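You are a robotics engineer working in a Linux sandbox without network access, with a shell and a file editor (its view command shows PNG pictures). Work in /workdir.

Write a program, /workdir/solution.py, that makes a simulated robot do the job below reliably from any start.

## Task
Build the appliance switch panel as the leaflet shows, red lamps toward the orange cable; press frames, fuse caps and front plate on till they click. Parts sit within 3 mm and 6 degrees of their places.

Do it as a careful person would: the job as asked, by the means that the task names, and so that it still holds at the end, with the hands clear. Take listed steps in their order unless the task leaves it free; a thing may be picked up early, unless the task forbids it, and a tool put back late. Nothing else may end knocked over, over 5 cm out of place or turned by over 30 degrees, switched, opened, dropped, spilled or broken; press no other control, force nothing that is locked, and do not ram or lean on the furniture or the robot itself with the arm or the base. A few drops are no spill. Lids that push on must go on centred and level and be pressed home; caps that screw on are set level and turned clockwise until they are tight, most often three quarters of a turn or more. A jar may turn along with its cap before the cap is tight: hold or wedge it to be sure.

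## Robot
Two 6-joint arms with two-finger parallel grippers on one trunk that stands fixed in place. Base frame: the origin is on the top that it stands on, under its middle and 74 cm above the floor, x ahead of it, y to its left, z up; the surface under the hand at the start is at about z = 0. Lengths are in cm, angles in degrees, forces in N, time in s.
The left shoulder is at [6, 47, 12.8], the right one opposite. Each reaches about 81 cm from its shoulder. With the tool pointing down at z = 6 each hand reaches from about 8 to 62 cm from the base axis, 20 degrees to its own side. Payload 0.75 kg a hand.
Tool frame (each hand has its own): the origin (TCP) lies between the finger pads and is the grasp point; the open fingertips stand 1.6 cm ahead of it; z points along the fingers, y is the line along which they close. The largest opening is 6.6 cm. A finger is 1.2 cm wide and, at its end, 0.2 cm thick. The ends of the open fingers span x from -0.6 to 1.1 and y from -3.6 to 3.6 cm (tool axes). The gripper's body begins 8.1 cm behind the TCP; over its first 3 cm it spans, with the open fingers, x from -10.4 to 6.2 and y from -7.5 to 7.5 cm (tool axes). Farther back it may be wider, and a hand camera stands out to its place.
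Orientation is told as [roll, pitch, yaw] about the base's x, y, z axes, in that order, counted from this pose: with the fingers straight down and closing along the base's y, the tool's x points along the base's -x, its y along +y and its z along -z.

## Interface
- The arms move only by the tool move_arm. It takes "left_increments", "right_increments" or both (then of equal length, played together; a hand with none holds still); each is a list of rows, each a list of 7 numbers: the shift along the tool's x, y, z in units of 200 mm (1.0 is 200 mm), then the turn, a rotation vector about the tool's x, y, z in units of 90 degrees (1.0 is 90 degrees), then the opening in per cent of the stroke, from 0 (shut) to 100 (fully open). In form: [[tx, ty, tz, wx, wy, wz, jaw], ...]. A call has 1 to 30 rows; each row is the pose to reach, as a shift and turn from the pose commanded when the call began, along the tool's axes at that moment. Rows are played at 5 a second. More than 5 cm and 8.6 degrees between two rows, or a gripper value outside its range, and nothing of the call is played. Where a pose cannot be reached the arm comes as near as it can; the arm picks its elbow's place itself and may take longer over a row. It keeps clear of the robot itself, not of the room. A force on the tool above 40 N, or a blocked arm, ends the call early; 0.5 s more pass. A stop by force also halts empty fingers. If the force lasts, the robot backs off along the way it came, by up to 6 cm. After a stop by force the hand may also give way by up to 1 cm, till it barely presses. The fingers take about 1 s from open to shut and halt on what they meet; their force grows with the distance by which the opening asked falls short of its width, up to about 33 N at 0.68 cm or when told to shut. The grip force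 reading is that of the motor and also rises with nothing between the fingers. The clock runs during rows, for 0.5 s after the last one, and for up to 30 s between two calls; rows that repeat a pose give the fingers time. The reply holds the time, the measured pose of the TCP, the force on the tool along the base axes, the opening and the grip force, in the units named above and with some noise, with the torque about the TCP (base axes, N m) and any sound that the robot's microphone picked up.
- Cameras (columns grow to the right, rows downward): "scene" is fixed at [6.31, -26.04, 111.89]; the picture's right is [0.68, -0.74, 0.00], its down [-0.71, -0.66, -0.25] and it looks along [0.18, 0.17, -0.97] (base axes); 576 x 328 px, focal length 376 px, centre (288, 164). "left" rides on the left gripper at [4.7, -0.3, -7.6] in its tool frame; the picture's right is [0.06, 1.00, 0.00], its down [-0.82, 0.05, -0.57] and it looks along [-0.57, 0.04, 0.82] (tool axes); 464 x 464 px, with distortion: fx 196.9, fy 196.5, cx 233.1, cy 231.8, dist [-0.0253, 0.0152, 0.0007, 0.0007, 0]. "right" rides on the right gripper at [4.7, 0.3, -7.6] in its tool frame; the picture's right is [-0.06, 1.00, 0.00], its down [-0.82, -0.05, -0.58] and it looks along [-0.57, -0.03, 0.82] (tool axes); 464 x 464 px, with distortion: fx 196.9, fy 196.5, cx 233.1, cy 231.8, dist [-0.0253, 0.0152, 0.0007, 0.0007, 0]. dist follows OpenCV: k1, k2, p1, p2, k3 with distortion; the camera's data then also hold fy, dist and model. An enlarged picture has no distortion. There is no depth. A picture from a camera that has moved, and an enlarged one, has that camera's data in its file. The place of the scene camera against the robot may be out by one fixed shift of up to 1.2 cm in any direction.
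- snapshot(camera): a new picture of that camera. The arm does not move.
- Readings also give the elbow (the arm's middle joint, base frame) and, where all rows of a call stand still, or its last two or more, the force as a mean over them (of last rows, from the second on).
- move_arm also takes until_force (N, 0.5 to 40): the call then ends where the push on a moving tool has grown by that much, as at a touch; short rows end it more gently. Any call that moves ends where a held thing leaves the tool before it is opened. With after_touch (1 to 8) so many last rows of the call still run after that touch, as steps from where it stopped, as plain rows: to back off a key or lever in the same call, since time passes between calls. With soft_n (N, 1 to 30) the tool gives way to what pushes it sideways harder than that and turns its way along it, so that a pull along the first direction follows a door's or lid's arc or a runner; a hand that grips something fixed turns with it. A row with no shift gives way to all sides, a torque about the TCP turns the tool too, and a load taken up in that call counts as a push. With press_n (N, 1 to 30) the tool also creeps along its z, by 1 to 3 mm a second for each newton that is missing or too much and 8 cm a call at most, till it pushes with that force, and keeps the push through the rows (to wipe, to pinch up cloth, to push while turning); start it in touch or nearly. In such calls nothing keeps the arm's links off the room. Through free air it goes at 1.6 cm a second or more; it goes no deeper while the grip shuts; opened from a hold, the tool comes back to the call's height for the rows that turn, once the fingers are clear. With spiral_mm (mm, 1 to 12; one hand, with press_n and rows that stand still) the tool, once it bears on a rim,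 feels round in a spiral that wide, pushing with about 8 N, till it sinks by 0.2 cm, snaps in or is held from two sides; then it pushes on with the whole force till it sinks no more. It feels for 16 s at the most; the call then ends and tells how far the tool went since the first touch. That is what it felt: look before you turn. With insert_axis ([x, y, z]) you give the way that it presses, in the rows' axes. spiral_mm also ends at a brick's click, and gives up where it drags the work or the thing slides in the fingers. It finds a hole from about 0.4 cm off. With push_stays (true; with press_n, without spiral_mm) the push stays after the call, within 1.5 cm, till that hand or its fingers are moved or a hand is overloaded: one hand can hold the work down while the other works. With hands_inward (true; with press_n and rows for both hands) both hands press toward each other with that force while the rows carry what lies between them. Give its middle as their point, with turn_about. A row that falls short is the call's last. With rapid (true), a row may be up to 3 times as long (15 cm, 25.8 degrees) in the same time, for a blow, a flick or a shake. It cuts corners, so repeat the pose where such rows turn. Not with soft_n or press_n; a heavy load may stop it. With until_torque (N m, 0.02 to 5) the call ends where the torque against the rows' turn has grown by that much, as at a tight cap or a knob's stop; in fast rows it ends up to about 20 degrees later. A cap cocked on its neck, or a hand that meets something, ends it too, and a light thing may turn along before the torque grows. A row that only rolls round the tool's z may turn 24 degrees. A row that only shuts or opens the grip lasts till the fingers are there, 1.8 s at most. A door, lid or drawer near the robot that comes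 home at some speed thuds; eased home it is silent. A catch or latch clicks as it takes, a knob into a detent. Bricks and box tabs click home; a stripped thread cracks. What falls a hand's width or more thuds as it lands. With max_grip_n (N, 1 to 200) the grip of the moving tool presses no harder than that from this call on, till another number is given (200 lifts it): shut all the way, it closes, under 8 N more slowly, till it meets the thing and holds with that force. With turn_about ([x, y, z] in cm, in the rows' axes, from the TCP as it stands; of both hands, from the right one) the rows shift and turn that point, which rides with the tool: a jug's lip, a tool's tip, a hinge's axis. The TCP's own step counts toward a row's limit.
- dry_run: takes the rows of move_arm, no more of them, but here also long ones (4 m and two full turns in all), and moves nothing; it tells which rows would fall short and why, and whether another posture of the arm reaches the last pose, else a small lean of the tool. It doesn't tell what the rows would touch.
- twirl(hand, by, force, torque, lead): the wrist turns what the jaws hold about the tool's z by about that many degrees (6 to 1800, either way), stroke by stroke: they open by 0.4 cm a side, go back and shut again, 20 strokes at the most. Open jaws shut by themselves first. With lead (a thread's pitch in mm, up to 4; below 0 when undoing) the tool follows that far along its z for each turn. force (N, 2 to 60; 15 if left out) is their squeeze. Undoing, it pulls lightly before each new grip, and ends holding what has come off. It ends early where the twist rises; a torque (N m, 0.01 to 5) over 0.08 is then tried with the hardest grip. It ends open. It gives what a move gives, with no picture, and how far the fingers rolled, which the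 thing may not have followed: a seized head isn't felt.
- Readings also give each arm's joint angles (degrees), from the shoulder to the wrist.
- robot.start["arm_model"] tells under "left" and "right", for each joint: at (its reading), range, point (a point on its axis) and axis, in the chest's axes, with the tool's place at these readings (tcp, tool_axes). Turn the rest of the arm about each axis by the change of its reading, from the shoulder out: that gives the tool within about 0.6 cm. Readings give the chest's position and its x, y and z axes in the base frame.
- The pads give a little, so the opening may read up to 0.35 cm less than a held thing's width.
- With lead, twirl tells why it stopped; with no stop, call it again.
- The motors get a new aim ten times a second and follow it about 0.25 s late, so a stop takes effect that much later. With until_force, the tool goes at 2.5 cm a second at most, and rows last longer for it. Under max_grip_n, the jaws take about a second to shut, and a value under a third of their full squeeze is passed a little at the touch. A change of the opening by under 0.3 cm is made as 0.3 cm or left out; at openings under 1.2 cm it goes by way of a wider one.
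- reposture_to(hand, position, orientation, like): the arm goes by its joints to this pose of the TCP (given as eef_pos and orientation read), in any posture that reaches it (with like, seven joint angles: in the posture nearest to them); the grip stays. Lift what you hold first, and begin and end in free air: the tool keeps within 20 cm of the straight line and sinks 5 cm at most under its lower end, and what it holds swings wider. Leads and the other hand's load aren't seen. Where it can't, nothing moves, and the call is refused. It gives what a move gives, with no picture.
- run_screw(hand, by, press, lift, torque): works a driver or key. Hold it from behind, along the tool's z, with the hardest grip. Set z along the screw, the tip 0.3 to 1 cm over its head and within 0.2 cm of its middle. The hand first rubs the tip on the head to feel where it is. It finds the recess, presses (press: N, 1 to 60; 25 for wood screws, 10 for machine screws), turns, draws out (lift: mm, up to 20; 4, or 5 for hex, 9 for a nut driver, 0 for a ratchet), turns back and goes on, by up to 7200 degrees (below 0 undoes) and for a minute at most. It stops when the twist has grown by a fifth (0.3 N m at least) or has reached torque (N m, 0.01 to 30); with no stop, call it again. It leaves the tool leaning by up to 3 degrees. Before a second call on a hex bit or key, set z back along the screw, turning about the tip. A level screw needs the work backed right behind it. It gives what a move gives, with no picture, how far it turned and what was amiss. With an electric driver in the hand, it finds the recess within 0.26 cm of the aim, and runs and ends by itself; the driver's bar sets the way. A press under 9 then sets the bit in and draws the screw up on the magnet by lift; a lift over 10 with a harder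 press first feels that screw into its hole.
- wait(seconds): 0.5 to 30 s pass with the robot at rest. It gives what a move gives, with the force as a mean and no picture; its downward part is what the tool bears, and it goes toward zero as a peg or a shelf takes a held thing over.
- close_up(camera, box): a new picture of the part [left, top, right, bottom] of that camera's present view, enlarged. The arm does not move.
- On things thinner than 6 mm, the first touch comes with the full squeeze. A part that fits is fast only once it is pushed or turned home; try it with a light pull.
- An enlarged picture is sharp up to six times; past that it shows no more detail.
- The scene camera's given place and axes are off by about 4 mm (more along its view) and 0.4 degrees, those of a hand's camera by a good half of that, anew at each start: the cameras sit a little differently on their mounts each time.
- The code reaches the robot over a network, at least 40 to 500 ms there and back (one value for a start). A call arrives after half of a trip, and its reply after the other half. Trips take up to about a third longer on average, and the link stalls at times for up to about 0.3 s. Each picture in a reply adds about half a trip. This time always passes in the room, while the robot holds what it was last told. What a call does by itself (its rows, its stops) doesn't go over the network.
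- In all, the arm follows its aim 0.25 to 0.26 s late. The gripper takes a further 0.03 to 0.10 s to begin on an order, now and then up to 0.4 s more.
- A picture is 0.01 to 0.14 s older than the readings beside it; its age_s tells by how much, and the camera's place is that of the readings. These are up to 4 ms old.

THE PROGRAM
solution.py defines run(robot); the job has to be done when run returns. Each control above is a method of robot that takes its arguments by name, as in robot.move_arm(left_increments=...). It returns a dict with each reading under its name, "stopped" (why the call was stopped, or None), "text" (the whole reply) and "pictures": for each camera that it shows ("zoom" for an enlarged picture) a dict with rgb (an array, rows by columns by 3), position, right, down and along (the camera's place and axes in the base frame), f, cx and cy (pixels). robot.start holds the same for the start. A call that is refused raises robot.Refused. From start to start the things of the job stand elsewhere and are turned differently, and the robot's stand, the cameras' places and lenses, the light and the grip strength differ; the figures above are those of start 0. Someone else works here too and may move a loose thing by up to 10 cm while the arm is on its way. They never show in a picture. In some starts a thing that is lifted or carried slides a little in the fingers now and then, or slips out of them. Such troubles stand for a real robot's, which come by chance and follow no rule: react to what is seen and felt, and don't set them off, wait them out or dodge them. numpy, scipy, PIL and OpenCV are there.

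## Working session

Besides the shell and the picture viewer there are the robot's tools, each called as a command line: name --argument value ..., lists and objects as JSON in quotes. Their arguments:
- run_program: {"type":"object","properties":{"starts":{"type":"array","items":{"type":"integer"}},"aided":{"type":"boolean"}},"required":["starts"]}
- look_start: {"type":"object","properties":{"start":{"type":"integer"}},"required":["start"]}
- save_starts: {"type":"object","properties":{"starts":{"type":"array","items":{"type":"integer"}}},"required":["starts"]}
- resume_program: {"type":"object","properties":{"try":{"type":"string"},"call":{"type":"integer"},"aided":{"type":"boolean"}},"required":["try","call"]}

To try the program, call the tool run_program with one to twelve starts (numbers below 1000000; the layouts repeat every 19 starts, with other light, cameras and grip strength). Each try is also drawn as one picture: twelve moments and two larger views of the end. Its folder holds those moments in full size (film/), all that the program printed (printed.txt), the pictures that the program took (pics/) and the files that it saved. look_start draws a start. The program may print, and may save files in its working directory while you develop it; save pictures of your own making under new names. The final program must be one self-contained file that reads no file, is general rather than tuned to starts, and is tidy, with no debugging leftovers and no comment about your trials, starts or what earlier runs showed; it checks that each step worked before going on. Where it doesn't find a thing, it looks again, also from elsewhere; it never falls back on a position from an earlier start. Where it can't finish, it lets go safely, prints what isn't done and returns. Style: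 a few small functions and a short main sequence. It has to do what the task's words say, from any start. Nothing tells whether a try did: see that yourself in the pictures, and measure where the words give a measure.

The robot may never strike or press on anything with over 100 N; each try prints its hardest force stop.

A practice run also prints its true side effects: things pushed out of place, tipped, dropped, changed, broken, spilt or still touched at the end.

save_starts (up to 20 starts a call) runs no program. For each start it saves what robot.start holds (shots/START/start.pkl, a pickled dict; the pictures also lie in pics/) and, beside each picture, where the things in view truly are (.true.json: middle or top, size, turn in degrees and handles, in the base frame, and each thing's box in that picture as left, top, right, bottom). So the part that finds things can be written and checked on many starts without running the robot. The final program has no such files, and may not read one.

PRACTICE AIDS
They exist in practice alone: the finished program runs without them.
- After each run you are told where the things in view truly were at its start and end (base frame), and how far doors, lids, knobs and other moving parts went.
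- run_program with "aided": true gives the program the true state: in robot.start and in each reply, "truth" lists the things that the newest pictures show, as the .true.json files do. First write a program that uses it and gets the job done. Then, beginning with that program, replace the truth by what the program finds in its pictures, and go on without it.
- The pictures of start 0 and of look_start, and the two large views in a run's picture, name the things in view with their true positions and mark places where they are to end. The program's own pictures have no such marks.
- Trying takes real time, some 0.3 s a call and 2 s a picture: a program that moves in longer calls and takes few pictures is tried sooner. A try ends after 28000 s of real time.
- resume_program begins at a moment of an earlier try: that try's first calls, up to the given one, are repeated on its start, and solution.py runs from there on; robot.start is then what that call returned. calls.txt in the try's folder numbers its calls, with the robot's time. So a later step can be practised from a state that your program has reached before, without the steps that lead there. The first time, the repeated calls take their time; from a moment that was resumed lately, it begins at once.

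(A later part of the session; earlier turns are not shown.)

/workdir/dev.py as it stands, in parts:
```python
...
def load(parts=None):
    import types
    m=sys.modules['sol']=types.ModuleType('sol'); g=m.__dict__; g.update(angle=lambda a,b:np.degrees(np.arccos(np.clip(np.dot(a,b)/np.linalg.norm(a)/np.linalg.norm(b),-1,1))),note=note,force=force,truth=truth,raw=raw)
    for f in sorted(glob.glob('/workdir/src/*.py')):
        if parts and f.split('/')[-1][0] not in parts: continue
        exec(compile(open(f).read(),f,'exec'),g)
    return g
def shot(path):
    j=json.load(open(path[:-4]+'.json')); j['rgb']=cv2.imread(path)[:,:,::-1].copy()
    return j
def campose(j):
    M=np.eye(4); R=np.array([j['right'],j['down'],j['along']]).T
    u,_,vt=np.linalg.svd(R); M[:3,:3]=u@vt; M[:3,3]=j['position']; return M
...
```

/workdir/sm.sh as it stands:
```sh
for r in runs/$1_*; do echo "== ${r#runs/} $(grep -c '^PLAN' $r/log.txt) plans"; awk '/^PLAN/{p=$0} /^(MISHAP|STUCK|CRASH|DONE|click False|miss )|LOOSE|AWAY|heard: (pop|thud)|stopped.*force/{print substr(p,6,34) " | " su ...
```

run_program --starts '[140,141,142,143,144,145,146,147,148,149,150,151]'

```text
start 140: the program ran to its end; ended at 910 s after 664 calls; force stops 0; side effects: none; picture: runs/062_start140/film.png
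truly, at the start (base frame, cm): fridge switch module middle [13.3, 6.5, 1.9], turned 13.0 degrees; fuse module middle [32.3, -35.7, 3.3], turned -103.0 degrees; cartridge fuse middle [23.0, -15.1, 2.5], turned -90.0 degrees; hood switch module middle [15.3, 20.1, 1.9], turned -98.0 degrees; fuse module middle [35.2, -15.5, 3.3], turned 142.0 degrees; cartridge fuse middle [23.0, -22.3, 2.5], turned -90.0 degrees; washer switch module middle [22.0, 17.9, 3.1], turned -65.0 degrees; fuse module middle [34.3, -25.2, 3.3], turned -92.0 degrees; cartridge fuse middle [23.0, -18.7, 2.5], turned -90.0 degrees; hob switch module middle [21.3, 28.8, 3.1], turned -122.0 degrees; fuse module middle [33.9, -30.8, 3.3], turned -95.0 degrees; cartridge fuse middle [23.0, -25.9, 2.5], turned -90.0 degrees; grid frame middle [45.5, 22.0, 2.3], turned -90.0 degrees; grid frame middle [36.7, 22.0, 2.3], turned -90.0 degrees; fuse cap middle [27.7, -14.0, 2.1], turned -90.0 degrees; fuse cap middle [27.7, -19.2, 2.1], turned -90.0 degrees
truly, at the end (base frame, cm): fridge switch module middle [36.6, 4.4, 6.9], turned -91.0 degrees; fuse module middle [30.5, -3.3, 7.1], turned -90.0 degrees; cartridge fuse middle [30.5, 4.4, 8.8], turned 15.0 degrees; hood switch module middle [36.5, 1.9, 6.9], turned -91.0 degrees; fuse module middle [30.5, 4.3, 7.1], turned 90.0 degrees; washer switch module middle [36.5, -0.7, 6.9], turned -90.0 degrees; fuse module middle [30.5, 1.8, 7.1], turned 90.0 degrees; hob switch module middle [36.5, -3.3, 6.9], turned -90.0 degrees; fuse module middle [30.5, -0.7, 7.1], turned 90.0 degrees; grid frame middle [30.5, 0.6, 6.9], turned -90.0 degrees; grid frame middle [36.5, 0.5, 6.9], turned 89.0 degrees; fuse cap middle [30.5, 4.3, 9.6], turned 165.0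 degrees; fuse cap middle [30.5, 1.8, 9.6], turned 39.0 degrees; fuse cap middle [30.5, -3.3, 9.6], turned 82.0 degrees; front plate middle [33.5, 0.5, 7.2], turned 90.0 degrees

start 141: the program ran to its end; ended at 1184 s after 761 calls; force stops 0; side effects: none; picture: runs/062_start141/film.png
truly, at the start (base frame, cm): fridge switch module middle [26.6, 30.4, 3.1], turned -80.0 degrees; fuse module middle [33.5, -18.5, 3.3], turned -149.0 degrees; cartridge fuse middle [23.0, -15.1, 2.5], turned -90.0 degrees; hood switch module middle [19.9, 11.5, 3.1], turned -60.0 degrees; fuse module middle [31.2, -36.6, 3.3], turned 115.0 degrees; cartridge fuse middle [23.0, -22.3, 2.5], turned -90.0 degrees; washer switch module middle [16.5, 26.8, 1.2], turned 167.0 degrees; fuse module middle [34.3, -25.2, 3.3], turned -92.0 degrees; cartridge fuse middle [23.0, -18.7, 2.5], turned -90.0 degrees; hob switch module middle [19.7, 1.0, 3.1], turned 58.0 degrees; fuse module middle [33.9, -30.8, 3.3], turned -95.0 degrees; cartridge fuse middle [23.0, -25.9, 2.5], turned -90.0 degrees; grid frame middle [45.5, 22.0, 2.3], turned -90.0 degrees; grid frame middle [36.7, 22.0, 2.3], turned -90.0 degrees; fuse cap middle [27.7, -14.0, 2.1], turned -90.0 degrees; fuse cap middle [27.7, -19.2, 2.1], turned -90.0 degrees
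truly, at the end (base frame, cm): fridge switch module middle [36.6, 4.7, 6.9], turned -90.0 degrees; fuse module middle [30.5, 4.6, 7.1], turned 90.0 degrees; hood switch module middle [36.6, 2.1, 6.9], turned -90.0 degrees; fuse module middle [30.5, -3.0, 7.1], turned 90.0 degrees; washer switch module middle [36.6, -0.5, 6.9], turned -90.0 degrees; fuse module middle [30.5, 2.1, 7.1], turned 90.0 degrees; hob switch module middle [36.6, -2.9, 6.9], turned -90.0 degrees; fuse module middle [30.6, -0.5, 7.1], turned -91.0 degrees; grid frame middle [30.6, 0.9, 6.9], turned -90.0 degrees; grid frame middle [36.6, 0.9, 6.9], turned 90.0 degrees; fuse cap middle [30.5, 4.6, 9.6], turned 167.0 degrees; fuse cap middle [30.5, 2.1, 9.6], turned 33.0 degrees; fuse cap middle [30.6, -0.5, 9.6], turned 163.0 degrees; fuse cap middle [30.5, -3.0, 9.6], turned 45.0 degrees; front plate middle [33.6, 0.9, 7.2], turned -90.0 degrees

start 142: the program ran to its end; ended at 1052 s after 752 calls; force stops 0; side effects: none; picture: runs/062_start142/film.png
truly, at the start (base frame, cm): fridge switch module middle [17.3, -3.1, 1.9], turned 14.0 degrees; fuse module middle [34.3, -14.0, 3.3], turned -86.0 degrees; cartridge fuse middle [23.0, -15.1, 2.5], turned -90.0 degrees; hood switch module middle [23.7, 18.0, 3.1], turned -81.0 degrees; fuse module middle [33.9, -19.6, 3.3], turned -89.0 degrees; cartridge fuse middle [23.0, -22.3, 2.5], turned -90.0 degrees; washer switch module middle [13.5, 16.8, 1.9], turned -19.0 degrees; fuse module middle [33.4, -25.6, 3.3], turned 113.0 degrees; cartridge fuse middle [23.0, -18.7, 2.5], turned -90.0 degrees; hob switch module middle [22.2, 22.4, 3.1], turned 93.0 degrees; fuse module middle [31.1, -32.5, 3.3],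 turned 0.0 degrees; cartridge fuse middle [23.0, -25.9, 2.5], turned -90.0 degrees; grid frame middle [45.5, 22.0, 2.3], turned -90.0 degrees; grid frame middle [36.7, 22.0, 2.3], turned -90.0 degrees; fuse cap middle [27.7, -14.0, 2.1], turned -90.0 degrees; fuse cap middle [27.7, -19.2, 2.1], turned -90.0 degrees
truly, at the end (base frame, cm): fridge switch module middle [36.6, 4.9, 6.9], turned -89.0 degrees; fuse module middle [30.5, 4.9, 7.1], turned -90.0 degrees; cartridge fuse middle [30.5, 4.9, 8.8], turned 177.0 degrees; hood switch module middle [36.6, 2.4, 6.9], turned -90.0 degrees; fuse module middle [30.5, 2.3, 7.1], turned 90.0 degrees; washer switch module middle [36.5, -0.1, 6.9], turned -90.0 degrees; fuse module middle [30.5, -0.2, 7.1], turned -90.0 degrees; hob switch module middle [36.5, -2.7, 6.9], turned -90.0 degrees; fuse module middle [30.5, -2.8, 7.1], turned 90.0 degrees; grid frame middle [30.5, 1.1, 6.9], turned -90.0 degrees; grid frame middle [36.5, 1.1, 6.9], turned 90.0 degrees; fuse cap middle [30.5, 4.9, 9.6], turned 165.0 degrees; fuse cap middle [30.5, 2.3, 9.6], turned 167.0 degrees; fuse cap middle [30.5, -0.2, 9.6], turned 45.0 degrees; fuse cap middle [30.5, -2.8, 9.6], turned 50.0 degrees; front plate middle [33.5, 1.1, 7.2], turned -90.0 degrees

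start 143: the program ran to its end; ended at 1187 s after 724 calls; force stops 0; side effects: none; picture: runs/062_start143/film.png
truly, at the start (base frame, cm): fridge switch module middle [29.2, 33.8, 3.1], turned -165.0 degrees; fuse module middle [42.1, -31.2, 3.3], turned -42.0 degrees; cartridge fuse middle [23.0, -25.1, 2.5], turned -90.0 degrees; hood switch module middle [21.4, 20.2, 3.1], turned 83.0 degrees; fuse module middle [35.1, -30.9, 3.3], turned -99.0 degrees; cartridge fuse middle [23.0, -32.3, 2.5], turned -90.0 degrees; fuse module middle [33.9, -23.4, 3.3], turned -177.0 degrees; cartridge fuse middle [23.0, -28.7, 2.5], turned -90.0 degrees; hob switch module middle [15.7, 30.0, 1.2], turned 148.0 degrees; fuse module middle [34.5, -38.1, 3.3], turned 9.0 degrees; cartridge fuse middle [23.0, -35.9, 2.5], turned -90.0 degrees; grid frame middle [45.5, 12.0, 2.3], turned -90.0 degrees; grid frame middle [36.7, 12.0, 2.3], turned -90.0 degrees; fuse cap middle [27.7, -24.0, 2.1], turned -90.0 degrees; fuse cap middle [27.7, -29.2, 2.1], turned -90.0 degrees; fuse cap middle [27.7, -34.4, 2.1], turned -90.0 degrees
truly, at the end (base frame, cm): fridge switch module middle [36.5, -5.3, 6.9], turned -90.0 degrees; fuse module middle [30.5, -10.3, 7.1], turned 90.0 degrees; hood switch module middle [36.5, -7.8, 6.9], turned -90.0 degrees; fuse module middle [30.5, -7.8, 7.1], turned -91.0 degrees; washer switch module middle [36.5, -10.3, 6.9], turned -90.0 degrees; fuse module middle [30.5, -5.3, 7.1], turned -90.0 degrees; hob switch module middle [36.5, -12.9, 6.9], turned -90.0 degrees; fuse module middle [30.5, -12.9, 7.1], turned 90.0 degrees; grid frame middle [30.5, -9.1, 6.9], turned -90.0 degrees; grid frame middle [36.5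, -9.1, 6.9], turned -90.0 degrees; fuse cap middle [30.5, -5.3, 9.6], turned 60.0 degrees; fuse cap middle [30.5, -7.8, 9.6], turned 139.0 degrees; fuse cap middle [30.5, -10.3, 9.6], turned 113.0 degrees; fuse cap middle [30.5, -12.9, 9.6], turned -15.0 degrees; front plate middle [33.5, -9.1, 7.2], turned 90.0 degrees; switch box middle [34.5, -9.1, 4.3], turned -90.0 degrees

start 144: the program ran to its end; ended at 1056 s after 695 calls; force stops 0; side effects: none; picture: runs/062_start144/film.png
truly, at the start (base frame, cm): fridge switch module middle [15.7, 0.4, 1.9], turned -18.0 degrees; fuse module middle [34.3, -24.0, 3.3], turned -86.0 degrees; cartridge fuse middle [23.0, -25.1, 2.5], turned -90.0 degrees; hood switch module middle [26.5, 9.1, 3.1], turned -130.0 degrees; fuse module middle [43.7, -31.4, 3.3], turned -117.0 degrees; cartridge fuse middle [23.0, -32.3, 2.5], turned -90.0 degrees; washer switch module middle [16.1, 11.9, 1.9], turned 166.0 degrees; fuse module middle [30.5, -49.9, 3.3], turned 69.0 degrees; cartridge fuse middle [23.0, -28.7, 2.5], turned -90.0 degrees; hob switch module middle [17.6, 27.2, 2.4], turned 84.0 degrees; fuse module middle [34.1, -43.0, 3.3], turned -95.0 degrees; cartridge fuse middle [23.0, -35.9, 2.5], turned -90.0 degrees; grid frame middle [45.5, 12.0, 2.3], turned -90.0 degrees; grid frame middle [36.7, 12.0, 2.3], turned -90.0 degrees; fuse cap middle [27.7, -24.0, 2.1], turned -90.0 degrees; fuse cap middle [27.7, -29.2, 2.1], turned -90.0 degrees
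truly, at the end (base frame, cm): fridge switch module middle [36.4, -5.4, 6.9], turned -89.0 degrees; fuse module middle [30.3, -5.5, 7.1], turned -89.0 degrees; hood switch module middle [36.4, -8.0, 6.9], turned -89.0 degrees; fuse module middle [30.4, -8.1, 7.1], turned -90.0 degrees; washer switch module middle [36.5, -10.5, 6.9], turned -89.0 degrees; fuse module middle [30.5, -13.1, 7.1], turned 91.0 degrees; hob switch module middle [36.5, -13.1, 6.9], turned -89.0 degrees; fuse module middle [30.4, -10.6, 7.1], turned 91.0 degrees; grid frame middle [30.5, -9.3, 6.9], turned -89.0 degrees; grid frame middle [36.4, -9.2, 6.9], turned -90.0 degrees; fuse cap middle [30.3, -5.5, 9.6], turned 29.0 degrees; fuse cap middle [30.4, -8.1, 9.6], turned 100.0 degrees; fuse cap middle [30.4, -10.6, 9.6], turned -87.0 degrees; fuse cap middle [30.5, -13.1, 9.6], turned 45.0 degrees; front plate middle [33.4, -9.3, 7.2], turned 91.0 degrees; switch box middle [34.4, -9.3, 4.3], turned -89.0 degrees

start 145: the program ran to its end; ended at 1074 s after 773 calls; force stops 0; side effects: none; picture: runs/062_start145/film.png
truly, at the start (base frame, cm): fridge switch module middle [22.8, 40.1, 3.1], turned -1.0 degrees; fuse module middle [32.5, -14.2, 3.3], turned 32.0 degrees; cartridge fuse middle [23.0, -15.1, 2.5], turned -90.0 degrees; hood switch module middle [28.0, 40.0, 3.1], turned 11.0 degrees; fuse module middle [33.9, -19.6, 3.3], turned -89.0 degrees; cartridge fuse middle [23.0, -22.3, 2.5], turned -90.0 degrees; washer switch module middle [16.0, 17.0, 2.3], turned -96.0 degrees; fuse module middle [30.3, -38.1, 3.3], turned 21.0 degrees; cartridge fuse middle [23.0, -18.7, 2.5], turned -90.0 degrees; hob switch module middle [17.2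, 30.4, 2.4], turned -73.0 degrees; fuse module middle [33.8, -24.3, 3.3], turned -69.0 degrees; cartridge fuse middle [23.0, -25.9, 2.5], turned -90.0 degrees; grid frame middle [45.5, 22.0, 2.3], turned -90.0 degrees; grid frame middle [36.7, 22.0, 2.3], turned -90.0 degrees; fuse cap middle [27.7, -14.0, 2.1], turned -90.0 degrees; fuse cap middle [27.7, -19.2, 2.1], turned -90.0 degrees
truly, at the end (base frame, cm): fridge switch module middle [36.5, 4.8, 6.9], turned -90.0 degrees; fuse module middle [30.4, 4.7, 7.1], turned -90.0 degrees; cartridge fuse middle [30.5, 4.8, 8.8], turned 18.0 degrees; hood switch module middle [36.5, 2.3, 6.9], turned -90.0 degrees; fuse module middle [30.5, 2.2, 7.1], turned 90.0 degrees; cartridge fuse middle [30.5, 2.2, 8.8], turned 178.0 degrees; washer switch module middle [36.5, -0.2, 6.9], turned -90.0 degrees; fuse module middle [30.5, -2.9, 7.1], turned 90.0 degrees; cartridge fuse middle [30.4, -0.4, 8.8], turned 42.0 degrees; hob switch module middle [36.5, -2.8, 6.9], turned -89.0 degrees; fuse module middle [30.5, -0.3, 7.1], turned 90.0 degrees; grid frame middle [30.5, 1.0, 6.9], turned -90.0 degrees; grid frame middle [36.5, 1.0, 6.9], turned 90.0 degrees; fuse cap middle [30.4, 4.7, 9.6], turned 177.0 degrees; fuse cap middle [30.5, 2.2, 9.6], turned 26.0 degrees; fuse cap middle [30.5, -0.3, 9.6], turned 103.0 degrees

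start 146: the program ran to its end; ended at 1002 s after 732 calls; force stops 0; side effects: none; picture: runs/062_start146/film.png
truly, at the start (base frame, cm): fridge switch module middle [20.0, 32.7, 3.1], turned -72.0 degrees; fuse module middle [34.3, -14.0, 3.3], turned -86.0 degrees; cartridge fuse middle [23.0, -15.1, 2.5], turned -90.0 degrees; hood switch module middle [23.7, 24.7, 3.1], turned -94.0 degrees; fuse module middle [33.9, -19.6, 3.3], turned -89.0 degrees; cartridge fuse middle [23.0, -22.3, 2.5], turned -90.0 degrees; washer switch module middle [13.1, -3.6, 1.9], turned -15.0 degrees; fuse module middle [34.3, -25.2, 3.3], turned -92.0 degrees; cartridge fuse middle [23.0, -18.7, 2.5], turned -90.0 degrees; hob switch module middle [16.8, 17.9, 2.3], turned -100.0 degrees; fuse module middle [31.8, -34.5, 3.3], turned -160.0 degrees; cartridge fuse middle [23.0, -25.9, 2.5], turned -90.0 degrees; grid frame middle [45.5, 22.0, 2.3], turned -90.0 degrees; grid frame middle [36.7, 22.0, 2.3], turned -90.0 degrees; fuse cap middle [27.7, -14.0, 2.1], turned -90.0 degrees; fuse cap middle [27.7, -19.2, 2.1], turned -90.0 degrees
truly, at the end (base frame, cm): fridge switch module middle [36.5, 5.0, 6.9], turned -90.0 degrees; fuse module middle [30.5, 5.0, 7.1], turned 90.0 degrees; hood switch module middle [36.5, 2.5, 6.9], turned -90.0 degrees; fuse module middle [30.5, 2.4, 7.1], turned 90.0 degrees; washer switch module middle [36.5, -0.1, 6.9], turned -90.0 degrees; fuse module middle [30.5, -0.1, 7.1], turned 90.0 degrees; hob switch module middle [36.5, -2.6, 6.9], turned -90.0 degrees; fuse module middle [30.5, -2.7, 7.1], turned -90.0 degrees; grid frame middle [30.5, 1.2, 6.9], turned -90.0 degrees; grid frame middle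 [36.5, 1.2, 6.9], turned 90.0 degrees; fuse cap middle [30.5, 5.0, 9.6], turned 163.0 degrees; fuse cap middle [30.5, 2.4, 9.6], turned 34.0 degrees; fuse cap middle [30.5, -0.1, 9.6], turned 53.0 degrees; front plate middle [33.5, 1.2, 7.2], turned 91.0 degrees

start 147: the program ran to its end; ended at 1044 s after 757 calls; force stops 0; side effects: none; picture: runs/062_start147/film.png
truly, at the start (base frame, cm): fridge switch module middle [16.0, 22.9, 1.9], turned 111.0 degrees; fuse module middle [34.3, -14.0, 3.3], turned -86.0 degrees; hood switch module middle [23.2, 33.0, 3.1], turned -159.0 degrees; fuse module middle [33.9, -19.6, 3.3], turned -89.0 degrees; cartridge fuse middle [23.0, -22.3, 2.5], turned -90.0 degrees; washer switch module middle [28.3, 24.5, 3.1], turned 154.0 degrees; fuse module middle [34.3, -25.2, 3.3], turned -92.0 degrees; hob switch module middle [16.2, 7.8, 1.9], turned 101.0 degrees; fuse module middle [49.0, -22.1, 3.3], turned -82.0 degrees; cartridge fuse middle [23.0, -25.9, 2.5], turned -90.0 degrees; grid frame middle [45.5, 22.0, 2.3], turned -90.0 degrees; grid frame middle [36.7, 22.0, 2.3], turned -90.0 degrees; fuse cap middle [26.2, -12.2, 2.1], turned 2.0 degrees; fuse cap middle [27.7, -19.2, 2.1], turned -90.0 degrees; fuse cap middle [27.7, -24.4, 2.1], turned -90.0 degrees; fuse cap middle [27.7, -29.6, 2.1], turned -90.0 degrees
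truly, at the end (base frame, cm): fridge switch module middle [36.6, 4.7, 6.9], turned -91.0 degrees; fuse module middle [30.5, 4.6, 7.1], turned 90.0 degrees; hood switch module middle [36.5, 2.1, 6.9], turned -90.0 degrees; fuse module middle [30.5, 2.1, 7.1], turned 90.0 degrees; washer switch module middle [36.5, -0.4, 6.9], turned -90.0 degrees; fuse module middle [30.5, -0.4, 7.1], turned -90.0 degrees; hob switch module middle [36.5, -3.0, 6.9], turned -90.0 degrees; fuse module middle [30.5, -3.0, 7.1], turned 90.0 degrees; grid frame middle [30.5, 0.9, 6.9], turned -90.0 degrees; grid frame middle [36.5, 0.9, 6.9], turned 90.0 degrees; fuse cap middle [30.5, 4.6, 9.6], turned -102.0 degrees; fuse cap middle [30.5, 2.1, 9.6], turned 63.0 degrees; fuse cap middle [30.5, -0.4, 9.6], turned 40.0 degrees; fuse cap middle [30.5, -3.0, 9.6], turned 57.0 degrees; front plate middle [33.5, 0.9, 7.2], turned 89.0 degrees

start 148: the program ran to its end; ended at 1111 s after 759 calls; force stops 0; side effects: none; picture: runs/062_start148/film.png
truly, at the start (base frame, cm): fridge switch module middle [16.7, 3.8, 1.9], turned 12.0 degrees; fuse module middle [30.5, -31.3, 3.3], turned 37.0 degrees; cartridge fuse middle [23.0, -10.1, 2.5], turned -90.0 degrees; hood switch module middle [26.4, 22.2, 3.1], turned 88.0 degrees; fuse module middle [35.2, -11.8, 3.3], turned 88.0 degrees; cartridge fuse middle [23.0, -17.3, 2.5], turned -90.0 degrees; washer switch module middle [15.8, 31.5, 1.9], turned -116.0 degrees; fuse module middle [34.3, -20.2, 3.3], turned -92.0 degrees; cartridge fuse middle [23.0, -13.7, 2.5], turned -90.0 degrees; hob switch module middle [16.4, 22.6, 1.9], turned 157.0 degrees; fuse module middle [33.9, -25.8, 3.3], turned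 -95.0 degrees; cartridge fuse middle [23.0, -20.9, 2.5], turned -90.0 degrees; grid frame middle [45.5, 27.0, 2.3], turned -90.0 degrees; grid frame middle [36.7, 27.0, 2.3], turned -90.0 degrees; fuse cap middle [27.7, -9.0, 2.1], turned -90.0 degrees; fuse cap middle [27.7, -14.2, 2.1], turned -90.0 degrees
truly, at the end (base frame, cm): fridge switch module middle [36.6, 9.9, 6.9], turned -90.0 degrees; fuse module middle [30.5, 2.3, 7.1], turned -90.0 degrees; hood switch module middle [36.6, 7.3, 6.9], turned -90.0 degrees; fuse module middle [30.6, 9.9, 7.1], turned 90.0 degrees; washer switch module middle [36.6, 4.8, 6.9], turned -90.0 degrees; fuse module middle [30.5, 7.4, 7.1], turned 90.0 degrees; hob switch module middle [36.6, 2.3, 6.9], turned -90.0 degrees; fuse module middle [30.6, 4.8, 7.1], turned 90.0 degrees; grid frame middle [30.6, 6.1, 6.9], turned -90.0 degrees; grid frame middle [36.6, 6.1, 6.9], turned -91.0 degrees; fuse cap middle [30.6, 9.9, 9.6], turned -132.0 degrees; fuse cap middle [30.5, 7.4, 9.6], turned 166.0 degrees; fuse cap middle [30.6, 4.8, 9.6], turned 165.0 degrees; fuse cap middle [30.5, 2.3, 9.6], turned 45.0 degrees; front plate middle [33.6, 6.1, 7.2], turned -90.0 degrees; switch box middle [34.6, 6.1, 4.3], turned -90.0 degrees

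start 149: the program ran to its end; ended at 1009 s after 705 calls; force stops 0; side effects: none; picture: runs/062_start149/film.png
truly, at the start (base frame, cm): fridge switch module middle [15.4, -6.9, 1.2], turned 29.0 degrees; fuse module middle [45.8, -21.8, 3.3], turned 80.0 degrees; cartridge fuse middle [23.0, -15.1, 2.5], turned -90.0 degrees; hood switch module middle [16.9, 34.3, 1.9], turned 78.0 degrees; fuse module middle [39.8, -21.4, 3.3], turned 0.0 degrees; cartridge fuse middle [23.0, -22.3, 2.5], turned -90.0 degrees; washer switch module middle [15.7, 9.9, 1.2], turned -35.0 degrees; fuse module middle [34.8, -28.5, 3.3], turned -2.0 degrees; cartridge fuse middle [23.0, -18.7, 2.5], turned -90.0 degrees; hob switch module middle [17.7, 26.9, 2.4], turned -90.0 degrees; fuse module middle [31.1, -37.5, 3.3], turned -158.0 degrees; cartridge fuse middle [23.0, -25.9, 2.5], turned -90.0 degrees; grid frame middle [45.5, 22.0, 2.3], turned -90.0 degrees; grid frame middle [36.7, 22.0, 2.3], turned -90.0 degrees; fuse cap middle [27.7, -14.0, 2.1], turned -90.0 degrees; fuse cap middle [27.7, -19.2, 2.1], turned -90.0 degrees
truly, at the end (base frame, cm): fridge switch module middle [36.5, 4.8, 6.9], turned -90.0 degrees; fuse module middle [30.4, 2.2, 7.1], turned 90.0 degrees; cartridge fuse middle [30.4, 4.8, 8.8], turned 4.0 degrees; hood switch module middle [36.5, 2.3, 6.9], turned -90.0 degrees; fuse module middle [30.5, 4.8, 7.1], turned -90.0 degrees; cartridge fuse middle [30.5, 2.2, 8.8], turned 161.0 degrees; washer switch module middle [36.5, -0.2, 6.9], turned -90.0 degrees; fuse module middle [30.5, -0.3, 7.1], turned 90.0 degrees; cartridge fuse middle [30.5, -0.3, 8.8], turned 162.0 degrees; hob switch module middle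 [36.5, -2.8, 6.9], turned -90.0 degrees; fuse module middle [30.5, -2.8, 7.1], turned -90.0 degrees; grid frame middle [30.5, 1.0, 6.9], turned -90.0 degrees; grid frame middle [36.5, 1.0, 6.9], turned 90.0 degrees; fuse cap middle [30.5, 4.8, 9.6], turned 165.0 degrees; fuse cap middle [30.4, 2.2, 9.6], turned 18.0 degrees; fuse cap middle [30.5, -0.3, 9.6], turned 43.0 degrees

start 150: the program ran to its end; ended at 1128 s after 634 calls; force stops 0; side effects: none; picture: runs/062_start150/film.png
truly, at the start (base frame, cm): fridge switch module middle [16.3, 11.7, 1.9], turned -144.0 degrees; fuse module middle [34.3, -24.0, 3.3], turned -86.0 degrees; cartridge fuse middle [23.0, -25.1, 2.5], turned -90.0 degrees; hood switch module middle [26.7, 28.0, 3.1], turned -35.0 degrees; fuse module middle [35.1, -33.8, 3.3], turned 11.0 degrees; cartridge fuse middle [23.0, -32.3, 2.5], turned -90.0 degrees; washer switch module middle [29.7, 14.0, 3.1], turned 11.0 degrees; fuse module middle [33.5, -48.7, 3.3], turned -87.0 degrees; cartridge fuse middle [23.0, -28.7, 2.5], turned -90.0 degrees; hob switch module middle [15.9, -2.8, 1.2], turned -55.0 degrees; fuse module middle [32.6, -42.3, 3.3], turned 44.0 degrees; cartridge fuse middle [23.0, -35.9, 2.5], turned -90.0 degrees; grid frame middle [45.5, 12.0, 2.3], turned -90.0 degrees; grid frame middle [36.7, 12.0, 2.3], turned -90.0 degrees; fuse cap middle [27.7, -24.0, 2.1], turned -90.0 degrees; fuse cap middle [27.7, -29.2, 2.1], turned -90.0 degrees
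truly, at the end (base frame, cm): fridge switch module middle [36.4, -5.2, 6.9], turned -89.0 degrees; fuse module middle [30.5, -5.3, 7.1], turned -90.0 degrees; hood switch module middle [36.5, -7.7, 6.9], turned -89.0 degrees; fuse module middle [30.5, -7.8, 7.1], turned 89.0 degrees; washer switch module middle [36.5, -10.3, 6.9], turned -89.0 degrees; fuse module middle [30.6, -12.9, 7.1], turned -90.0 degrees; hob switch module middle [36.6, -12.8, 6.9], turned -89.0 degrees; fuse module middle [30.5, -10.4, 7.1], turned 91.0 degrees; grid frame middle [30.5, -9.1, 6.9], turned -90.0 degrees; grid frame middle [36.5, -9.0, 6.9], turned -89.0 degrees; fuse cap middle [30.5, -5.3, 9.6], turned 106.0 degrees; fuse cap middle [30.5, -7.8, 9.6], turned 83.0 degrees; fuse cap middle [30.5, -10.4, 9.6], turned -119.0 degrees; fuse cap middle [30.6, -12.9, 9.6], turned 0.0 degrees; front plate middle [33.5, -9.1, 7.2], turned 91.0 degrees; switch box middle [34.5, -9.1, 4.3], turned -89.0 degrees

start 151: the program ran to its end; ended at 1013 s after 680 calls; force stops 0; side effects: none; picture: runs/062_start151/film.png
truly, at the start (base frame, cm): fridge switch module middle [15.0, -0.3, 1.9], turned -164.0 degrees; fuse module middle [36.4, -24.6, 3.3], turned -118.0 degrees; cartridge fuse middle [23.0, -25.1, 2.5], turned -90.0 degrees; hood switch module middle [30.0, 30.0, 3.1], turned -11.0 degrees; fuse module middle [33.9, -29.6, 3.3], turned -89.0 degrees; cartridge fuse middle [23.0, -32.3, 2.5], turned -90.0 degrees; washer switch module middle [21.7, 6.8, 3.1], turned 74.0 degrees; fuse module middle [34.3, -35.2, 3.3], turned -92.0 degrees; cartridge fuse middle [23.0, -28.7, 2.5], turned -90.0 degrees; hob switch module middle [14.6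, 25.7, 1.2], turned 17.0 degrees; fuse module middle [31.4, -44.7, 3.3], turned -31.0 degrees; cartridge fuse middle [23.0, -35.9, 2.5], turned -90.0 degrees; grid frame middle [45.5, 12.0, 2.3], turned -90.0 degrees; grid frame middle [36.7, 12.0, 2.3], turned -90.0 degrees; fuse cap middle [27.7, -24.0, 2.1], turned -90.0 degrees; fuse cap middle [27.7, -29.2, 2.1], turned -90.0 degrees
truly, at the end (base frame, cm): fridge switch module middle [36.5, -5.1, 6.9], turned -90.0 degrees; fuse module middle [30.5, -5.2, 7.1], turned -90.0 degrees; hood switch module middle [36.5, -7.7, 6.9], turned -89.0 degrees; fuse module middle [30.4, -7.7, 7.1], turned -90.0 degrees; washer switch module middle [36.5, -10.2, 6.9], turned -90.0 degrees; fuse module middle [30.5, -10.3, 7.1], turned -90.0 degrees; hob switch module middle [36.5, -12.7, 6.9], turned -90.0 degrees; fuse module middle [30.5, -12.8, 7.1], turned 90.0 degrees; grid frame middle [30.5, -9.0, 6.9], turned -90.0 degrees; grid frame middle [36.5, -9.0, 6.9], turned -90.0 degrees; fuse cap middle [30.5, -5.2, 9.6], turned 9.0 degrees; fuse cap middle [30.4, -7.7, 9.6], turned 172.0 degrees; fuse cap middle [30.5, -10.3, 9.6], turned 56.0 degrees; fuse cap middle [30.5, -12.8, 9.6], turned 6.0 degrees; front plate middle [33.5, -9.0, 7.2], turned 90.0 degrees; switch box middle [34.5, -9.0, 4.3], turned -90.0 degrees
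```

```bash
cd /workdir; sh sm.sh 062 | grep -v "AWAY\|LOOSE" | cut -c1-200; python3 clips.py 062 | tail -20
```

```text
== 062_start140 20 plans
plate at x 0, y 0 in the box [ 45. | DONE
== 062_start141 21 plans
plate at x 0, y 0 in the box [ 46. | DONE
== 062_start142 20 plans
plate at x 0, y 0 in the box [ 46. | DONE
== 062_start143 22 plans
fuse module at x -3, y 1.27 in the | MISHAP it is not where it was seen
plate at x 0, y 0 in the box [ 45. | DONE
== 062_start144 22 plans
green switch at x 3, y 1.27 in the | MISHAP it is not where it was seen
plate at x 0, y 0 in the box [ 44. | DONE
== 062_start145 22 plans
plate at x 0, y 0 in the box [ 46. | DONE
== 062_start146 21 plans
plate at x 0, y 0 in the box [ 45. | DONE
== 062_start147 20 plans
plate at x 0, y 0 in the box [ 45. | DONE
== 062_start148 21 plans
plate at x 0, y 0 in the box [ 45. | DONE
== 062_start149 21 plans
plate at x 0, y 0 in the box [ 45. | DONE
== 062_start150 21 plans
plate at x 0, y 0 in the box [ 45. | DONE
== 062_start151 22 plans
plate at x 0, y 0 in the box [ 44. | DONE
147 3.81 right -12 | down 0.17,0.05,F2 P15:-0.01/0.04F17 F P15:-0.12/0.09F16*
147 1.27 right -6 | down 0.09,-0.09,F0 P15:-0.07/0.06F18 F P21:-0.13/0.02F23*
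147 -1.27 right -6 | down 0.03,0.05,F2 P15:-0.02/0.02F17 F P15:-0.14/0.01F18*
147 -3.81 right -6 | down 0.01,0.02,F2 P15:-0.12/0.04F20* T
148 3.81 left -12 | down 0.05,0.19,F1 | down 0.07,0.27,F2 | down 0.16,0.35,F15 | down 0.04,0.16,F1 P9:-0.12/0.11F14*
148 1.27 right -18 | down 0.16,0.04,F2 P12:-0.10/0.04F18* T
148 -1.27 right -12 | down 0.03,0.09,F3 P9:-0.10/0.01F16* T
148 -3.81 right -12 | down 0.02,0.15,F3 P15:-0.06/0.08F19 F P15:-0.11/0.09F20*
149 3.81 right -12 | down 0.08,0.08,F3 P15:-0.05/0.05F18 T
149 1.27 right -12 | down 0.05,0.16,F1 P15:-0.29/0.09F19 F P18:-0.15/0.10F22*
149 -1.27 right -6 | down 0.18,0.32,F5 | down 0.04,0.08,F4 P6:0.00/0.00F10* T
149 -3.81 right -6 | down 0.06,0.10,F4 P15:-0.10/0.08F19* T
150 3.81 right 0 | down 0.05,0.04,F2 P12:-0.10/0.06F18* T
150 1.27 right 0 | down 0.08,0.04,F3 P9:-0.12/0.07F16* T
150 -1.27 right 0 | down 0.10,-0.03,F2 P9:-0.10/0.05F14* T
150 -3.81 right 0 | down 0.05,-0.02,F-1 P15:-0.11/0.03F17* T
151 3.81 right 0 | down 0.05,-0.02,F-0 P15:-0.04/0.01F20 F P15:-0.11/0.03F21*
151 1.27 right 0 | down 0.07,-0.04,F1 P9:-0.09/0.00F12* T
151 -1.27 right 0 | down 0.04,0.08,F2 P15:-0.16/0.02F19* T
151 -3.81 right 0 | down 0.04,0.13,F4 P15:-0.11/0.05F20* T
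```

```bash
cd /workdir; cp -r src old/src_062; ls shots | head -30 | tr '\n' ' '; ls pics | tr '\n' ' ' | cut -c1-1500; ls shots/0 shots/0/pics 2>/dev/null
```

```text
0 1 10 11 12 13 14 15 16 17 18 2 3 4 5 6 7 8 9 e.png fit.png fit_box.png fit_frame.png fit_holder.png fit_plate.png fit_switch.png m.png m1.png m2.png m3.png 
shots/0:
pics
start.pkl

shots/0/pics:
000_left.json
000_left.png
000_left.true.json
000_right.json
000_right.png
000_right.true.json
000_scene.json
000_scene.png
000_scene.true.json
```

```bash
cd /workdir; cat src/a_geom.py src/c_vision.py
```

```text
import re
from contextlib import suppress

import cv2
import numpy as np
from scipy.ndimage import distance_transform_edt
from scipy.optimize import least_squares
from scipy.spatial import ConvexHull
from scipy.spatial.transform import Rotation

inv, norm = np.linalg.inv, np.linalg.norm


# ---------------------------------------------------------------- poses (4 x 4, cm and degrees)

def shift(x=0.0, y=0.0, z=0.0):
    pose = np.eye(4)
    pose[:3, 3] = x, y, z
    return pose


def turn(x=0.0, y=0.0, z=0.0):
    """The turn by a rotation vector."""
    pose = np.eye(4)
    pose[:3, :3] = cv2.Rodrigues(np.radians([float(x), float(y), float(z)]))[0]
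    return pose


def twist(v):
    """The pose for six numbers: a shift, then a rotation vector."""
    return shift(*v[:3]) @ turn(*v[3:])


def untwist(pose):
    return np.r_[pose[:3, 3], Rotation.from_matrix(pose[:3, :3]).as_rotvec(degrees=True)]


def apply(pose, points):
    return np.asarray(points, float) @ pose[:3, :3].T + pose[:3, 3]


def heading(pose):
    return np.degrees(np.arctan2(pose[1, 0], pose[0, 0]))


DOWN = turn(y=180)


class Mishap(Exception):
    """A try went wrong and may be made again."""


class Stuck(Exception):
    """A step cannot be done."""


# ---------------------------------------------------------------- shapes made of convex solids

class Solid:
    """A convex body with its faces, its edges and the brightness that it may show."""

    def __init__(self, points, paint):
        self.points, self.paint = np.array(points, float), paint
        hull = ConvexHull(self.points)
        faces = hull.equations
        self.planes = faces[np.unique(faces.round(4) + 0.0, axis=0, return_index=True)[1]]
        edges = {tuple(sorted(np.delete(corners, k)))
                 for face, corners, around in zip(faces, hull.simplices, hull.neighbors)
                 for k in range(3) if face[:3] @ faces[around[k], :3] < 0.9999}
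        self.edges = self.points[np.array(sorted(edges))]


def block(x, y, z, paint):
    """A cuboid; a single number is a width about zero, a pair is a span."""
    spans = [(-s / 2, s / 2) if np.isscalar(s) else s for s in (x, y, z)]
    return Solid([(a, b, c) for a in spans[0] for b in spans[1] for c in spans[2]], paint)


def rod(profile, paint, x=0.0, y=0.0, sides=20):
    """A round body about the z axis from (radius, height) pairs."""
    around = np.arange(sides) * 2 * np.pi / sides
    return Solid([(x + r * np.cos(a), y + r * np.sin(a), z) for r, z in profile for a in around], paint)


def moved(shape, pose):
    return [Solid(apply(pose, solid.points), solid.paint) for solid in shape]


def grid(length, width, z, xs, ys, paint):
    """A flat sheet with a window at each pair of the spans xs and ys."""
    x_cuts = [-length / 2, *np.ravel(xs), length / 2]
    y_cuts = [-width / 2, *np.ravel(ys), width / 2]
    return ([block(span, width, z, paint) for span in zip(x_cuts[::2], x_cuts[1::2])] +
            [block(row, span, z, paint) for row in xs for span in zip(y_cuts[::2], y_cuts[1::2])])
# ---------------------------------------------------------------- fitting shapes to pictures

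class Picture:
    """An undistorted picture and the pose of its camera."""

    def __init__(self, shot, pose, white=(1, 1, 1)):
        self.rgb = shot["rgb"] / np.float32(255 * np.asarray(white))
        self.f, self.centre, self.pose = shot["f"], np.array([shot["cx"], shot["cy"]]), pose
        self.size = np.array(self.rgb.shape[1::-1])
        self.soft, self.tints, self.maps = {}, None, {}

    def project(self, points):
        seen = apply(inv(self.pose), points)
        return self.f * seen[..., :2] / np.maximum(seen[..., 2:], 0.1) + self.centre

    def rays(self, pixels):
        pixels = np.asarray(pixels, float)
        flat = np.concatenate([(pixels - self.centre) / self.f, np.ones(pixels.shape[:-1] + (1,))], -1)
        return flat @ self.pose[:3, :3].T

    def on_level(self, pixels, z):
        rays = self.rays(pixels)
        return self.pose[:3, 3] + rays * ((z - self.pose[2, 3]) / rays[..., 2:])

    def holds(self, pixels, margin=0):
        return np.all((pixels >= margin) & (pixels <= self.size - margin), -1)

    def colours(self, pixels, blur=0.8):
        if blur not in self.soft:
            self.soft[blur] = cv2.GaussianBlur(self.rgb, (0, 0), blur)
        at = (np.asarray(pixels) - 0.5).astype(np.float32)
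        flat = at.reshape(-1, at.shape[-2] if at.ndim > 2 else 1, 2)
        got = cv2.remap(self.soft[blur], flat[..., 0], flat[..., 1], cv2.INTER_LINEAR, borderMode=cv2.BORDER_REPLICATE)
        return got.reshape(at.shape[:-1] + (3,))

    def paint(self, name):
        """How well each pixel agrees with a paint, from 0 to 1."""
        if self.tints is None:
            red, green, blue = cv2.split(cv2.GaussianBlur(self.rgb, (0, 0), 1) + 0.03)
            self.tints = (red + green + blue) / 3 - 0.03, np.log(red / green), np.log(blue / green)
        if name not in self.maps:
            (shade, a, b), (dark, bright, hue_a, hue_b, stray) = self.tints, PAINTS[name]
            full = np.clip((a * hue_a + b * hue_b) / (hue_a ** 2 + hue_b ** 2 + 1e-6), 0.5, 1.1)
            self.maps[name] = (np.clip(2 * shade / dark - 1, 0, 1) * np.clip(1 + (bright - shade) / 0.2, 0, 1) *
                               np.exp(-((a - full * hue_a) ** 2 + (b - full * hue_b) ** 2) / (2 * stray ** 2)))
        return self.maps[name]

    def most(self, name, point, radius):
        """The best agreement with a paint within a radius of a point."""
        (x, y), span = self.project(point), radius * self.f / norm(point - self.pose[:3, 3])
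        top, bottom, left, right = np.clip([y - span, y + span + 1, x - span, x + span + 1], 0, None).astype(int)
        return float(self.paint(name)[top:bottom, left:right].max(initial=0))


def cast(scene, eye, rays):
    """Follows rays into (solid, pose) pairs: depth, number of the solid (-1: none) and face normal."""
    depth, which, normal = np.full(len(rays), 1e4), np.full(len(rays), -1), np.zeros((len(rays), 3))
    unit = rays / norm(rays, axis=1)[:, None]
    for number, (solid, pose) in enumerate(scene):
        corners = apply(pose, solid.points) - eye
        middle = corners.mean(0)
        near = np.flatnonzero(middle @ middle - (unit @ middle) ** 2 <= ((corners - middle) ** 2).sum(1).max())
        facing = solid.planes[:, :3] @ pose[:3, :3].T
        slope = rays[near] @ facing.T
        reach = -(facing @ (eye - pose[:3, 3]) + solid.planes[:, 3]) / np.where(slope == 0, 1e-9, slope)
        entry = np.where(slope < 0, reach, -1e9)
        enter, leave = entry.max(1), np.where(slope >= 0, reach, 1e9).min(1)
        hit = (enter < leave) & (enter > 0) & (enter < depth[near])
        depth[near[hit]], which[near[hit]], normal[near[hit]] = enter[hit], number, facing[entry[hit].argmax(1)]
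    return depth, which, normal


def placed(shape, pose):
    return [(solid, pose) for solid in shape]


def outline(picture, shape, pose, others=(), step=5.0):
    """Points on the edges of a shape that the picture shows, their tangents, and which side is brighter."""
    edges = np.concatenate([solid.edges for solid in shape])
    ends = picture.project(apply(pose, edges))
    lengths = np.minimum(norm(ends[:, 1] - ends[:, 0], axis=1), 1500)
    marks = np.arange(step / 2, lengths.sum(), step)
    on = np.searchsorted(np.cumsum(lengths), marks)
    share = (np.cumsum(lengths)[on] - marks) / lengths[on]
    tangents = edges[on, 1] - edges[on, 0]
    points = edges[on, 0] + tangents * share[:, None]
    tangents = tangents / norm(tangents, axis=1)[:, None]
    inside = picture.holds(picture.project(apply(pose, points)), 5)
    points, tangents = points[inside], tangents[inside]
    pixels, across = edge_pixels(picture, pose, points, tangents)
    scene = placed(shape, pose) + list(others)
    offsets = np.array([0, -1.2, 1.2, -5, 5])[:, None, None] * across
    depth, which, normal = (a.reshape(5, len(points), *a.shape[1:]) for a in
                            cast(scene, picture.pose[:3, 3], picture.rays(pixels + offsets).reshape(-1, 3)))
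    own = apply(inv(picture.pose) @ pose, points)[:, 2]
    hidden = (depth[0] < own - 0.06) | ((which[3:] >= len(shape)) & (depth[3:] < own - 0.5)).any(0)
    paints = [solid.paint for solid, _ in scene] + ["any"]
    kind = np.array([paints.index(p) for p in paints])[which]
    crease = (normal[1] * normal[2]).sum(1) < 0.85
    border = (kind[1] != kind[2]) | (np.abs(depth[1] - depth[2]) > 0.35)
    mine = ((which[1:3] >= 0) & (which[1:3] < len(shape))).any(0)
    shade = np.array([PAINTS[p][:2] for p in paints])[which]
    shade = shade * np.where((which >= 0) & (normal[..., 2] < 0.6), 0.6, 1)[..., None] ** [1, 0.3]
    side = np.where(shade[2, :, 0] > 0.8 * shade[1, :, 1], 1, np.where(shade[1, :, 0] > 0.8 * shade[2, :, 1], -1, 0))
    side = np.where(kind[1] == kind[2], 0, side)
    weight = np.where(kind[1] == kind[2], np.where(shade[1, :, 1] < 0.3, 0.0, 0.4), 1.0)
    keep = ~hidden & mine & (crease | border) & (weight > 0)
    return points[keep], tangents[keep], side[keep], weight[keep]


def edge_pixels(picture, pose, points, tangents):
    pixels = picture.project(apply(pose, points))
    along = picture.project(apply(pose, points + 0.01 * tangents)) - pixels
    along /= norm(along, axis=-1)[..., None] + 1e-12
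    return pixels, along[..., ::-1] * [1, -1]


def contrast(picture, pixels, across, side, offsets, blur):
    """How much of an edge of the expected kind lies at each offset from each point."""
    along = across[:, None, ::-1] * [1, -1]
    line = pixels[:, None] + offsets[None, :, None] * across[:, None]
    change = sum(picture.colours(line + k * along + blur * across[:, None], blur) -
                 picture.colours(line + k * along - blur * across[:, None], blur) for k in (-1.5, 1.5)) / 2
    light = change.mean(-1)
    tint = norm(change - light[..., None], axis=-1)
    return np.where(side[:, None] * light < -0.005, 0.3 * tint, np.hypot(light, 1.2 * tint))


def slopes_of(picture, pose, points, pixels, across):
    """How many pixels each edge point moves across its edge for each of the six ways to change a pose."""
    moved = np.array([picture.project(apply(pose @ nudge, points)) for nudge in NUDGES])
    return ((moved - pixels) * across).sum(-1).T / 1e-3


def slide(picture, pose, edges, reach):
    """The pose shifted, by up to a reach along each of its axes, so that the most edges lie on edges."""
    points, tangents, side, weight = (column[::len(edges[0]) // 500 + 1] for column in edges)
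    pixels, across = edge_pixels(picture, pose, points, tangents)
    slopes = slopes_of(picture, pose, points, pixels, across)[:, :3] * reach
    _, spans, ways = np.linalg.svd(slopes * np.sqrt(2 / len(points)), full_matrices=False)
    step = max(1.0, spans[0] / 20)
    ticks = [np.arange(-int(span / step), int(span / step) + 1) * step / (span + 1e-6) for span in spans]
    moves = np.stack(np.meshgrid(*ticks), -1).reshape(-1, 3) @ ways
    moves = moves[norm(moves, axis=1) < 1.1]
    seen = contrast(picture, pixels, across, side, np.arange(-50, 51) * step, round(0.8 * step, 1))
    seen = weight[:, None] * seen / (seen + 0.08)
    votes = np.take_along_axis(seen, np.clip(np.rint(slopes @ moves.T / step).astype(int) + 50, 0, 100), 1).sum(0)
    return pose @ shift(*moves[np.argmax(votes * (1 - 0.05 * (moves ** 2).sum(1)))] * reach)


def matches(picture, pose, edges, window):
    """For each edge point: its pixel, its normal, the offset of the edge that is seen, and a weight."""
    points, tangents, side, weight = edges
    pixels, across = edge_pixels(picture, pose, points, tangents)
    step = max(0.5, window / 10)
    offsets = np.arange(-np.ceil(window / step) - 1, np.ceil(window / step) + 2) * step
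    seen = contrast(picture, pixels, across, side, offsets, 0.8 if window < 6 else 1.2)
    before, at, after = seen[:, :-2], seen[:, 1:-1], seen[:, 2:]
    peaks = np.where((at >= before) & (at > after), at * np.exp(-(offsets[1:-1] / window) ** 2), 0)
    best = peaks.argmax(1)[:, None]
    before, at, after, peak = (np.take_along_axis(a, best, 1)[:, 0] for a in (before, at, after, peaks))
    found = offsets[best[:, 0] + 1] + step * 0.5 * (after - before) / np.maximum(2 * at - before - after, 1e-6)
    return pixels, across, found, weight * (peak > 0.008) * at ** 2 / (at ** 2 + 0.04 ** 2)


class Fit:
    """The pose of a shape refined on its edges in some pictures.

    spread is how far the guess may be out along and about the shape's own axes, reach how far to search.
    The result has the pose, the share of the edges that were seen, and the doubt that is left in each axis."""

    def __init__(self, pictures, shape, guess, others=(), spread=(1, 1, 1, 5, 5, 5), reach=0.0, step=5.0):
        self.pose, self.share, self.count, self.doubt = guess, 0.0, 0, np.array(spread, float)
        prior = np.diag(1 / np.square(self.doubt))
        for rounds, windows in enumerate(((14, 11, 9), (7, 5, 4), (3, 2.5, 2, 2))[0 if reach else 1:]):
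            views = [(p, outline(p, shape, self.pose, others, step)) for p in pictures]
            views = [view for view in views if len(view[1][0]) >= 8]
            if not views:
                return
            if reach and not rounds:
                self.pose = slide(views[0][0], self.pose, views[0][1], reach * self.doubt[:3] / self.doubt[:3].max())
                windows = windows * (max(spread[3:]) > 3)
            for window in windows:
                self.improve(views, window, guess, prior)

    def improve(self, views, window, guess, prior):
        slopes, gaps, weights, wanted = [], [], [], 0
        for picture, edges in views:
            pixels, across, found, weight = matches(picture, self.pose, edges, window)
            slopes.append(slopes_of(picture, self.pose, edges[0], pixels, across))
            gaps.append(found)
            weights.append(weight)
            wanted += edges[3].sum()
        slopes, gaps, weights = np.concatenate(slopes), np.concatenate(gaps), np.concatenate(weights)
        change, off = np.zeros(6), untwist(inv(guess) @ self.pose)
        for scale in (0.8, 0.5, 0.35, 0.35):
            trust = weights / (1 + ((gaps - slopes @ change) / (scale * window)) ** 2) ** 2
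            pull = slopes.T * trust / (0.6 * window) ** 2
            change = np.linalg.solve(pull @ slopes + prior, pull @ gaps - prior @ off)
        self.pose = self.pose @ twist(change)
        self.share = weights[np.abs(gaps - slopes @ change) < 1.3].sum() / wanted
        self.count, self.doubt = len(gaps), np.sqrt(np.diag(inv(pull @ slopes + prior)))


NUDGES = [twist(v) for v in np.eye(6) * 1e-3]
```

```bash
cd /workdir; python3 - <<'E'
import cv2,json,numpy as np,sys
from dev import *
g=load(); 
ims=[]
for s in range(19):
    j=shot(f'shots/{s}/pics/000_scene.png'); P=g['Picture'](j,campose(j))
    T=json.load(open(f'shots/{s}/pics/000_scene.true.json'))
    if s==0: print([ (t['name'],t.get('centre',t.get('middle'))) for t in (T if isinstance(T,list) else T['things'])])
    ims.append(cv2.resize(j['rgb'][:,:,::-1],None,fx=1,fy=1))
cv2.imwrite('pics/m.png',np.vstack([np.hstack(ims[k:k+2]) for k in (0,2)]))
E
grep -h "^scan" runs/062_start140/log.txt | head
```

```text
[('fridge switch module', [24.0, 22.5, 3.1]), ('fuse module', [34.3, -24.0, 3.3]), ('cartridge fuse', [23.0, -25.1, 2.5]), ('hood switch module', [28.0, 5.9, 3.1]), ('fuse module', [31.2, -49.8, 3.3]), ('cartridge fuse', [23.0, -32.3, 2.5]), ('washer switch module', [14.9, -5.2, 1.9]), ('fuse module', [34.5, -29.1, 3.3]), ('cartridge fuse', [23.0, -28.7, 2.5]), ('hob switch module', [21.6, 33.1, 3.1]), ('fuse module', [47.5, -32.2, 3.3]), ('cartridge fuse', [23.0, -35.9, 2.5]), ('grid frame', [45.5, 12.0, 2.3]), ('grid frame', [36.7, 12.0, 2.3]), ('fuse cap', [27.7, -24.0, 2.1]), ('fuse cap', [27.7, -29.2, 2.1])]
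scan [39 39  2] #0
scan [19 39  2] #6
scan [19 13  2] #15
scan [39 13  2] #21
scan [ 39 -39   2] #23
scan [ 19 -39   2] #31
scan [ 19 -13   2] #35
```

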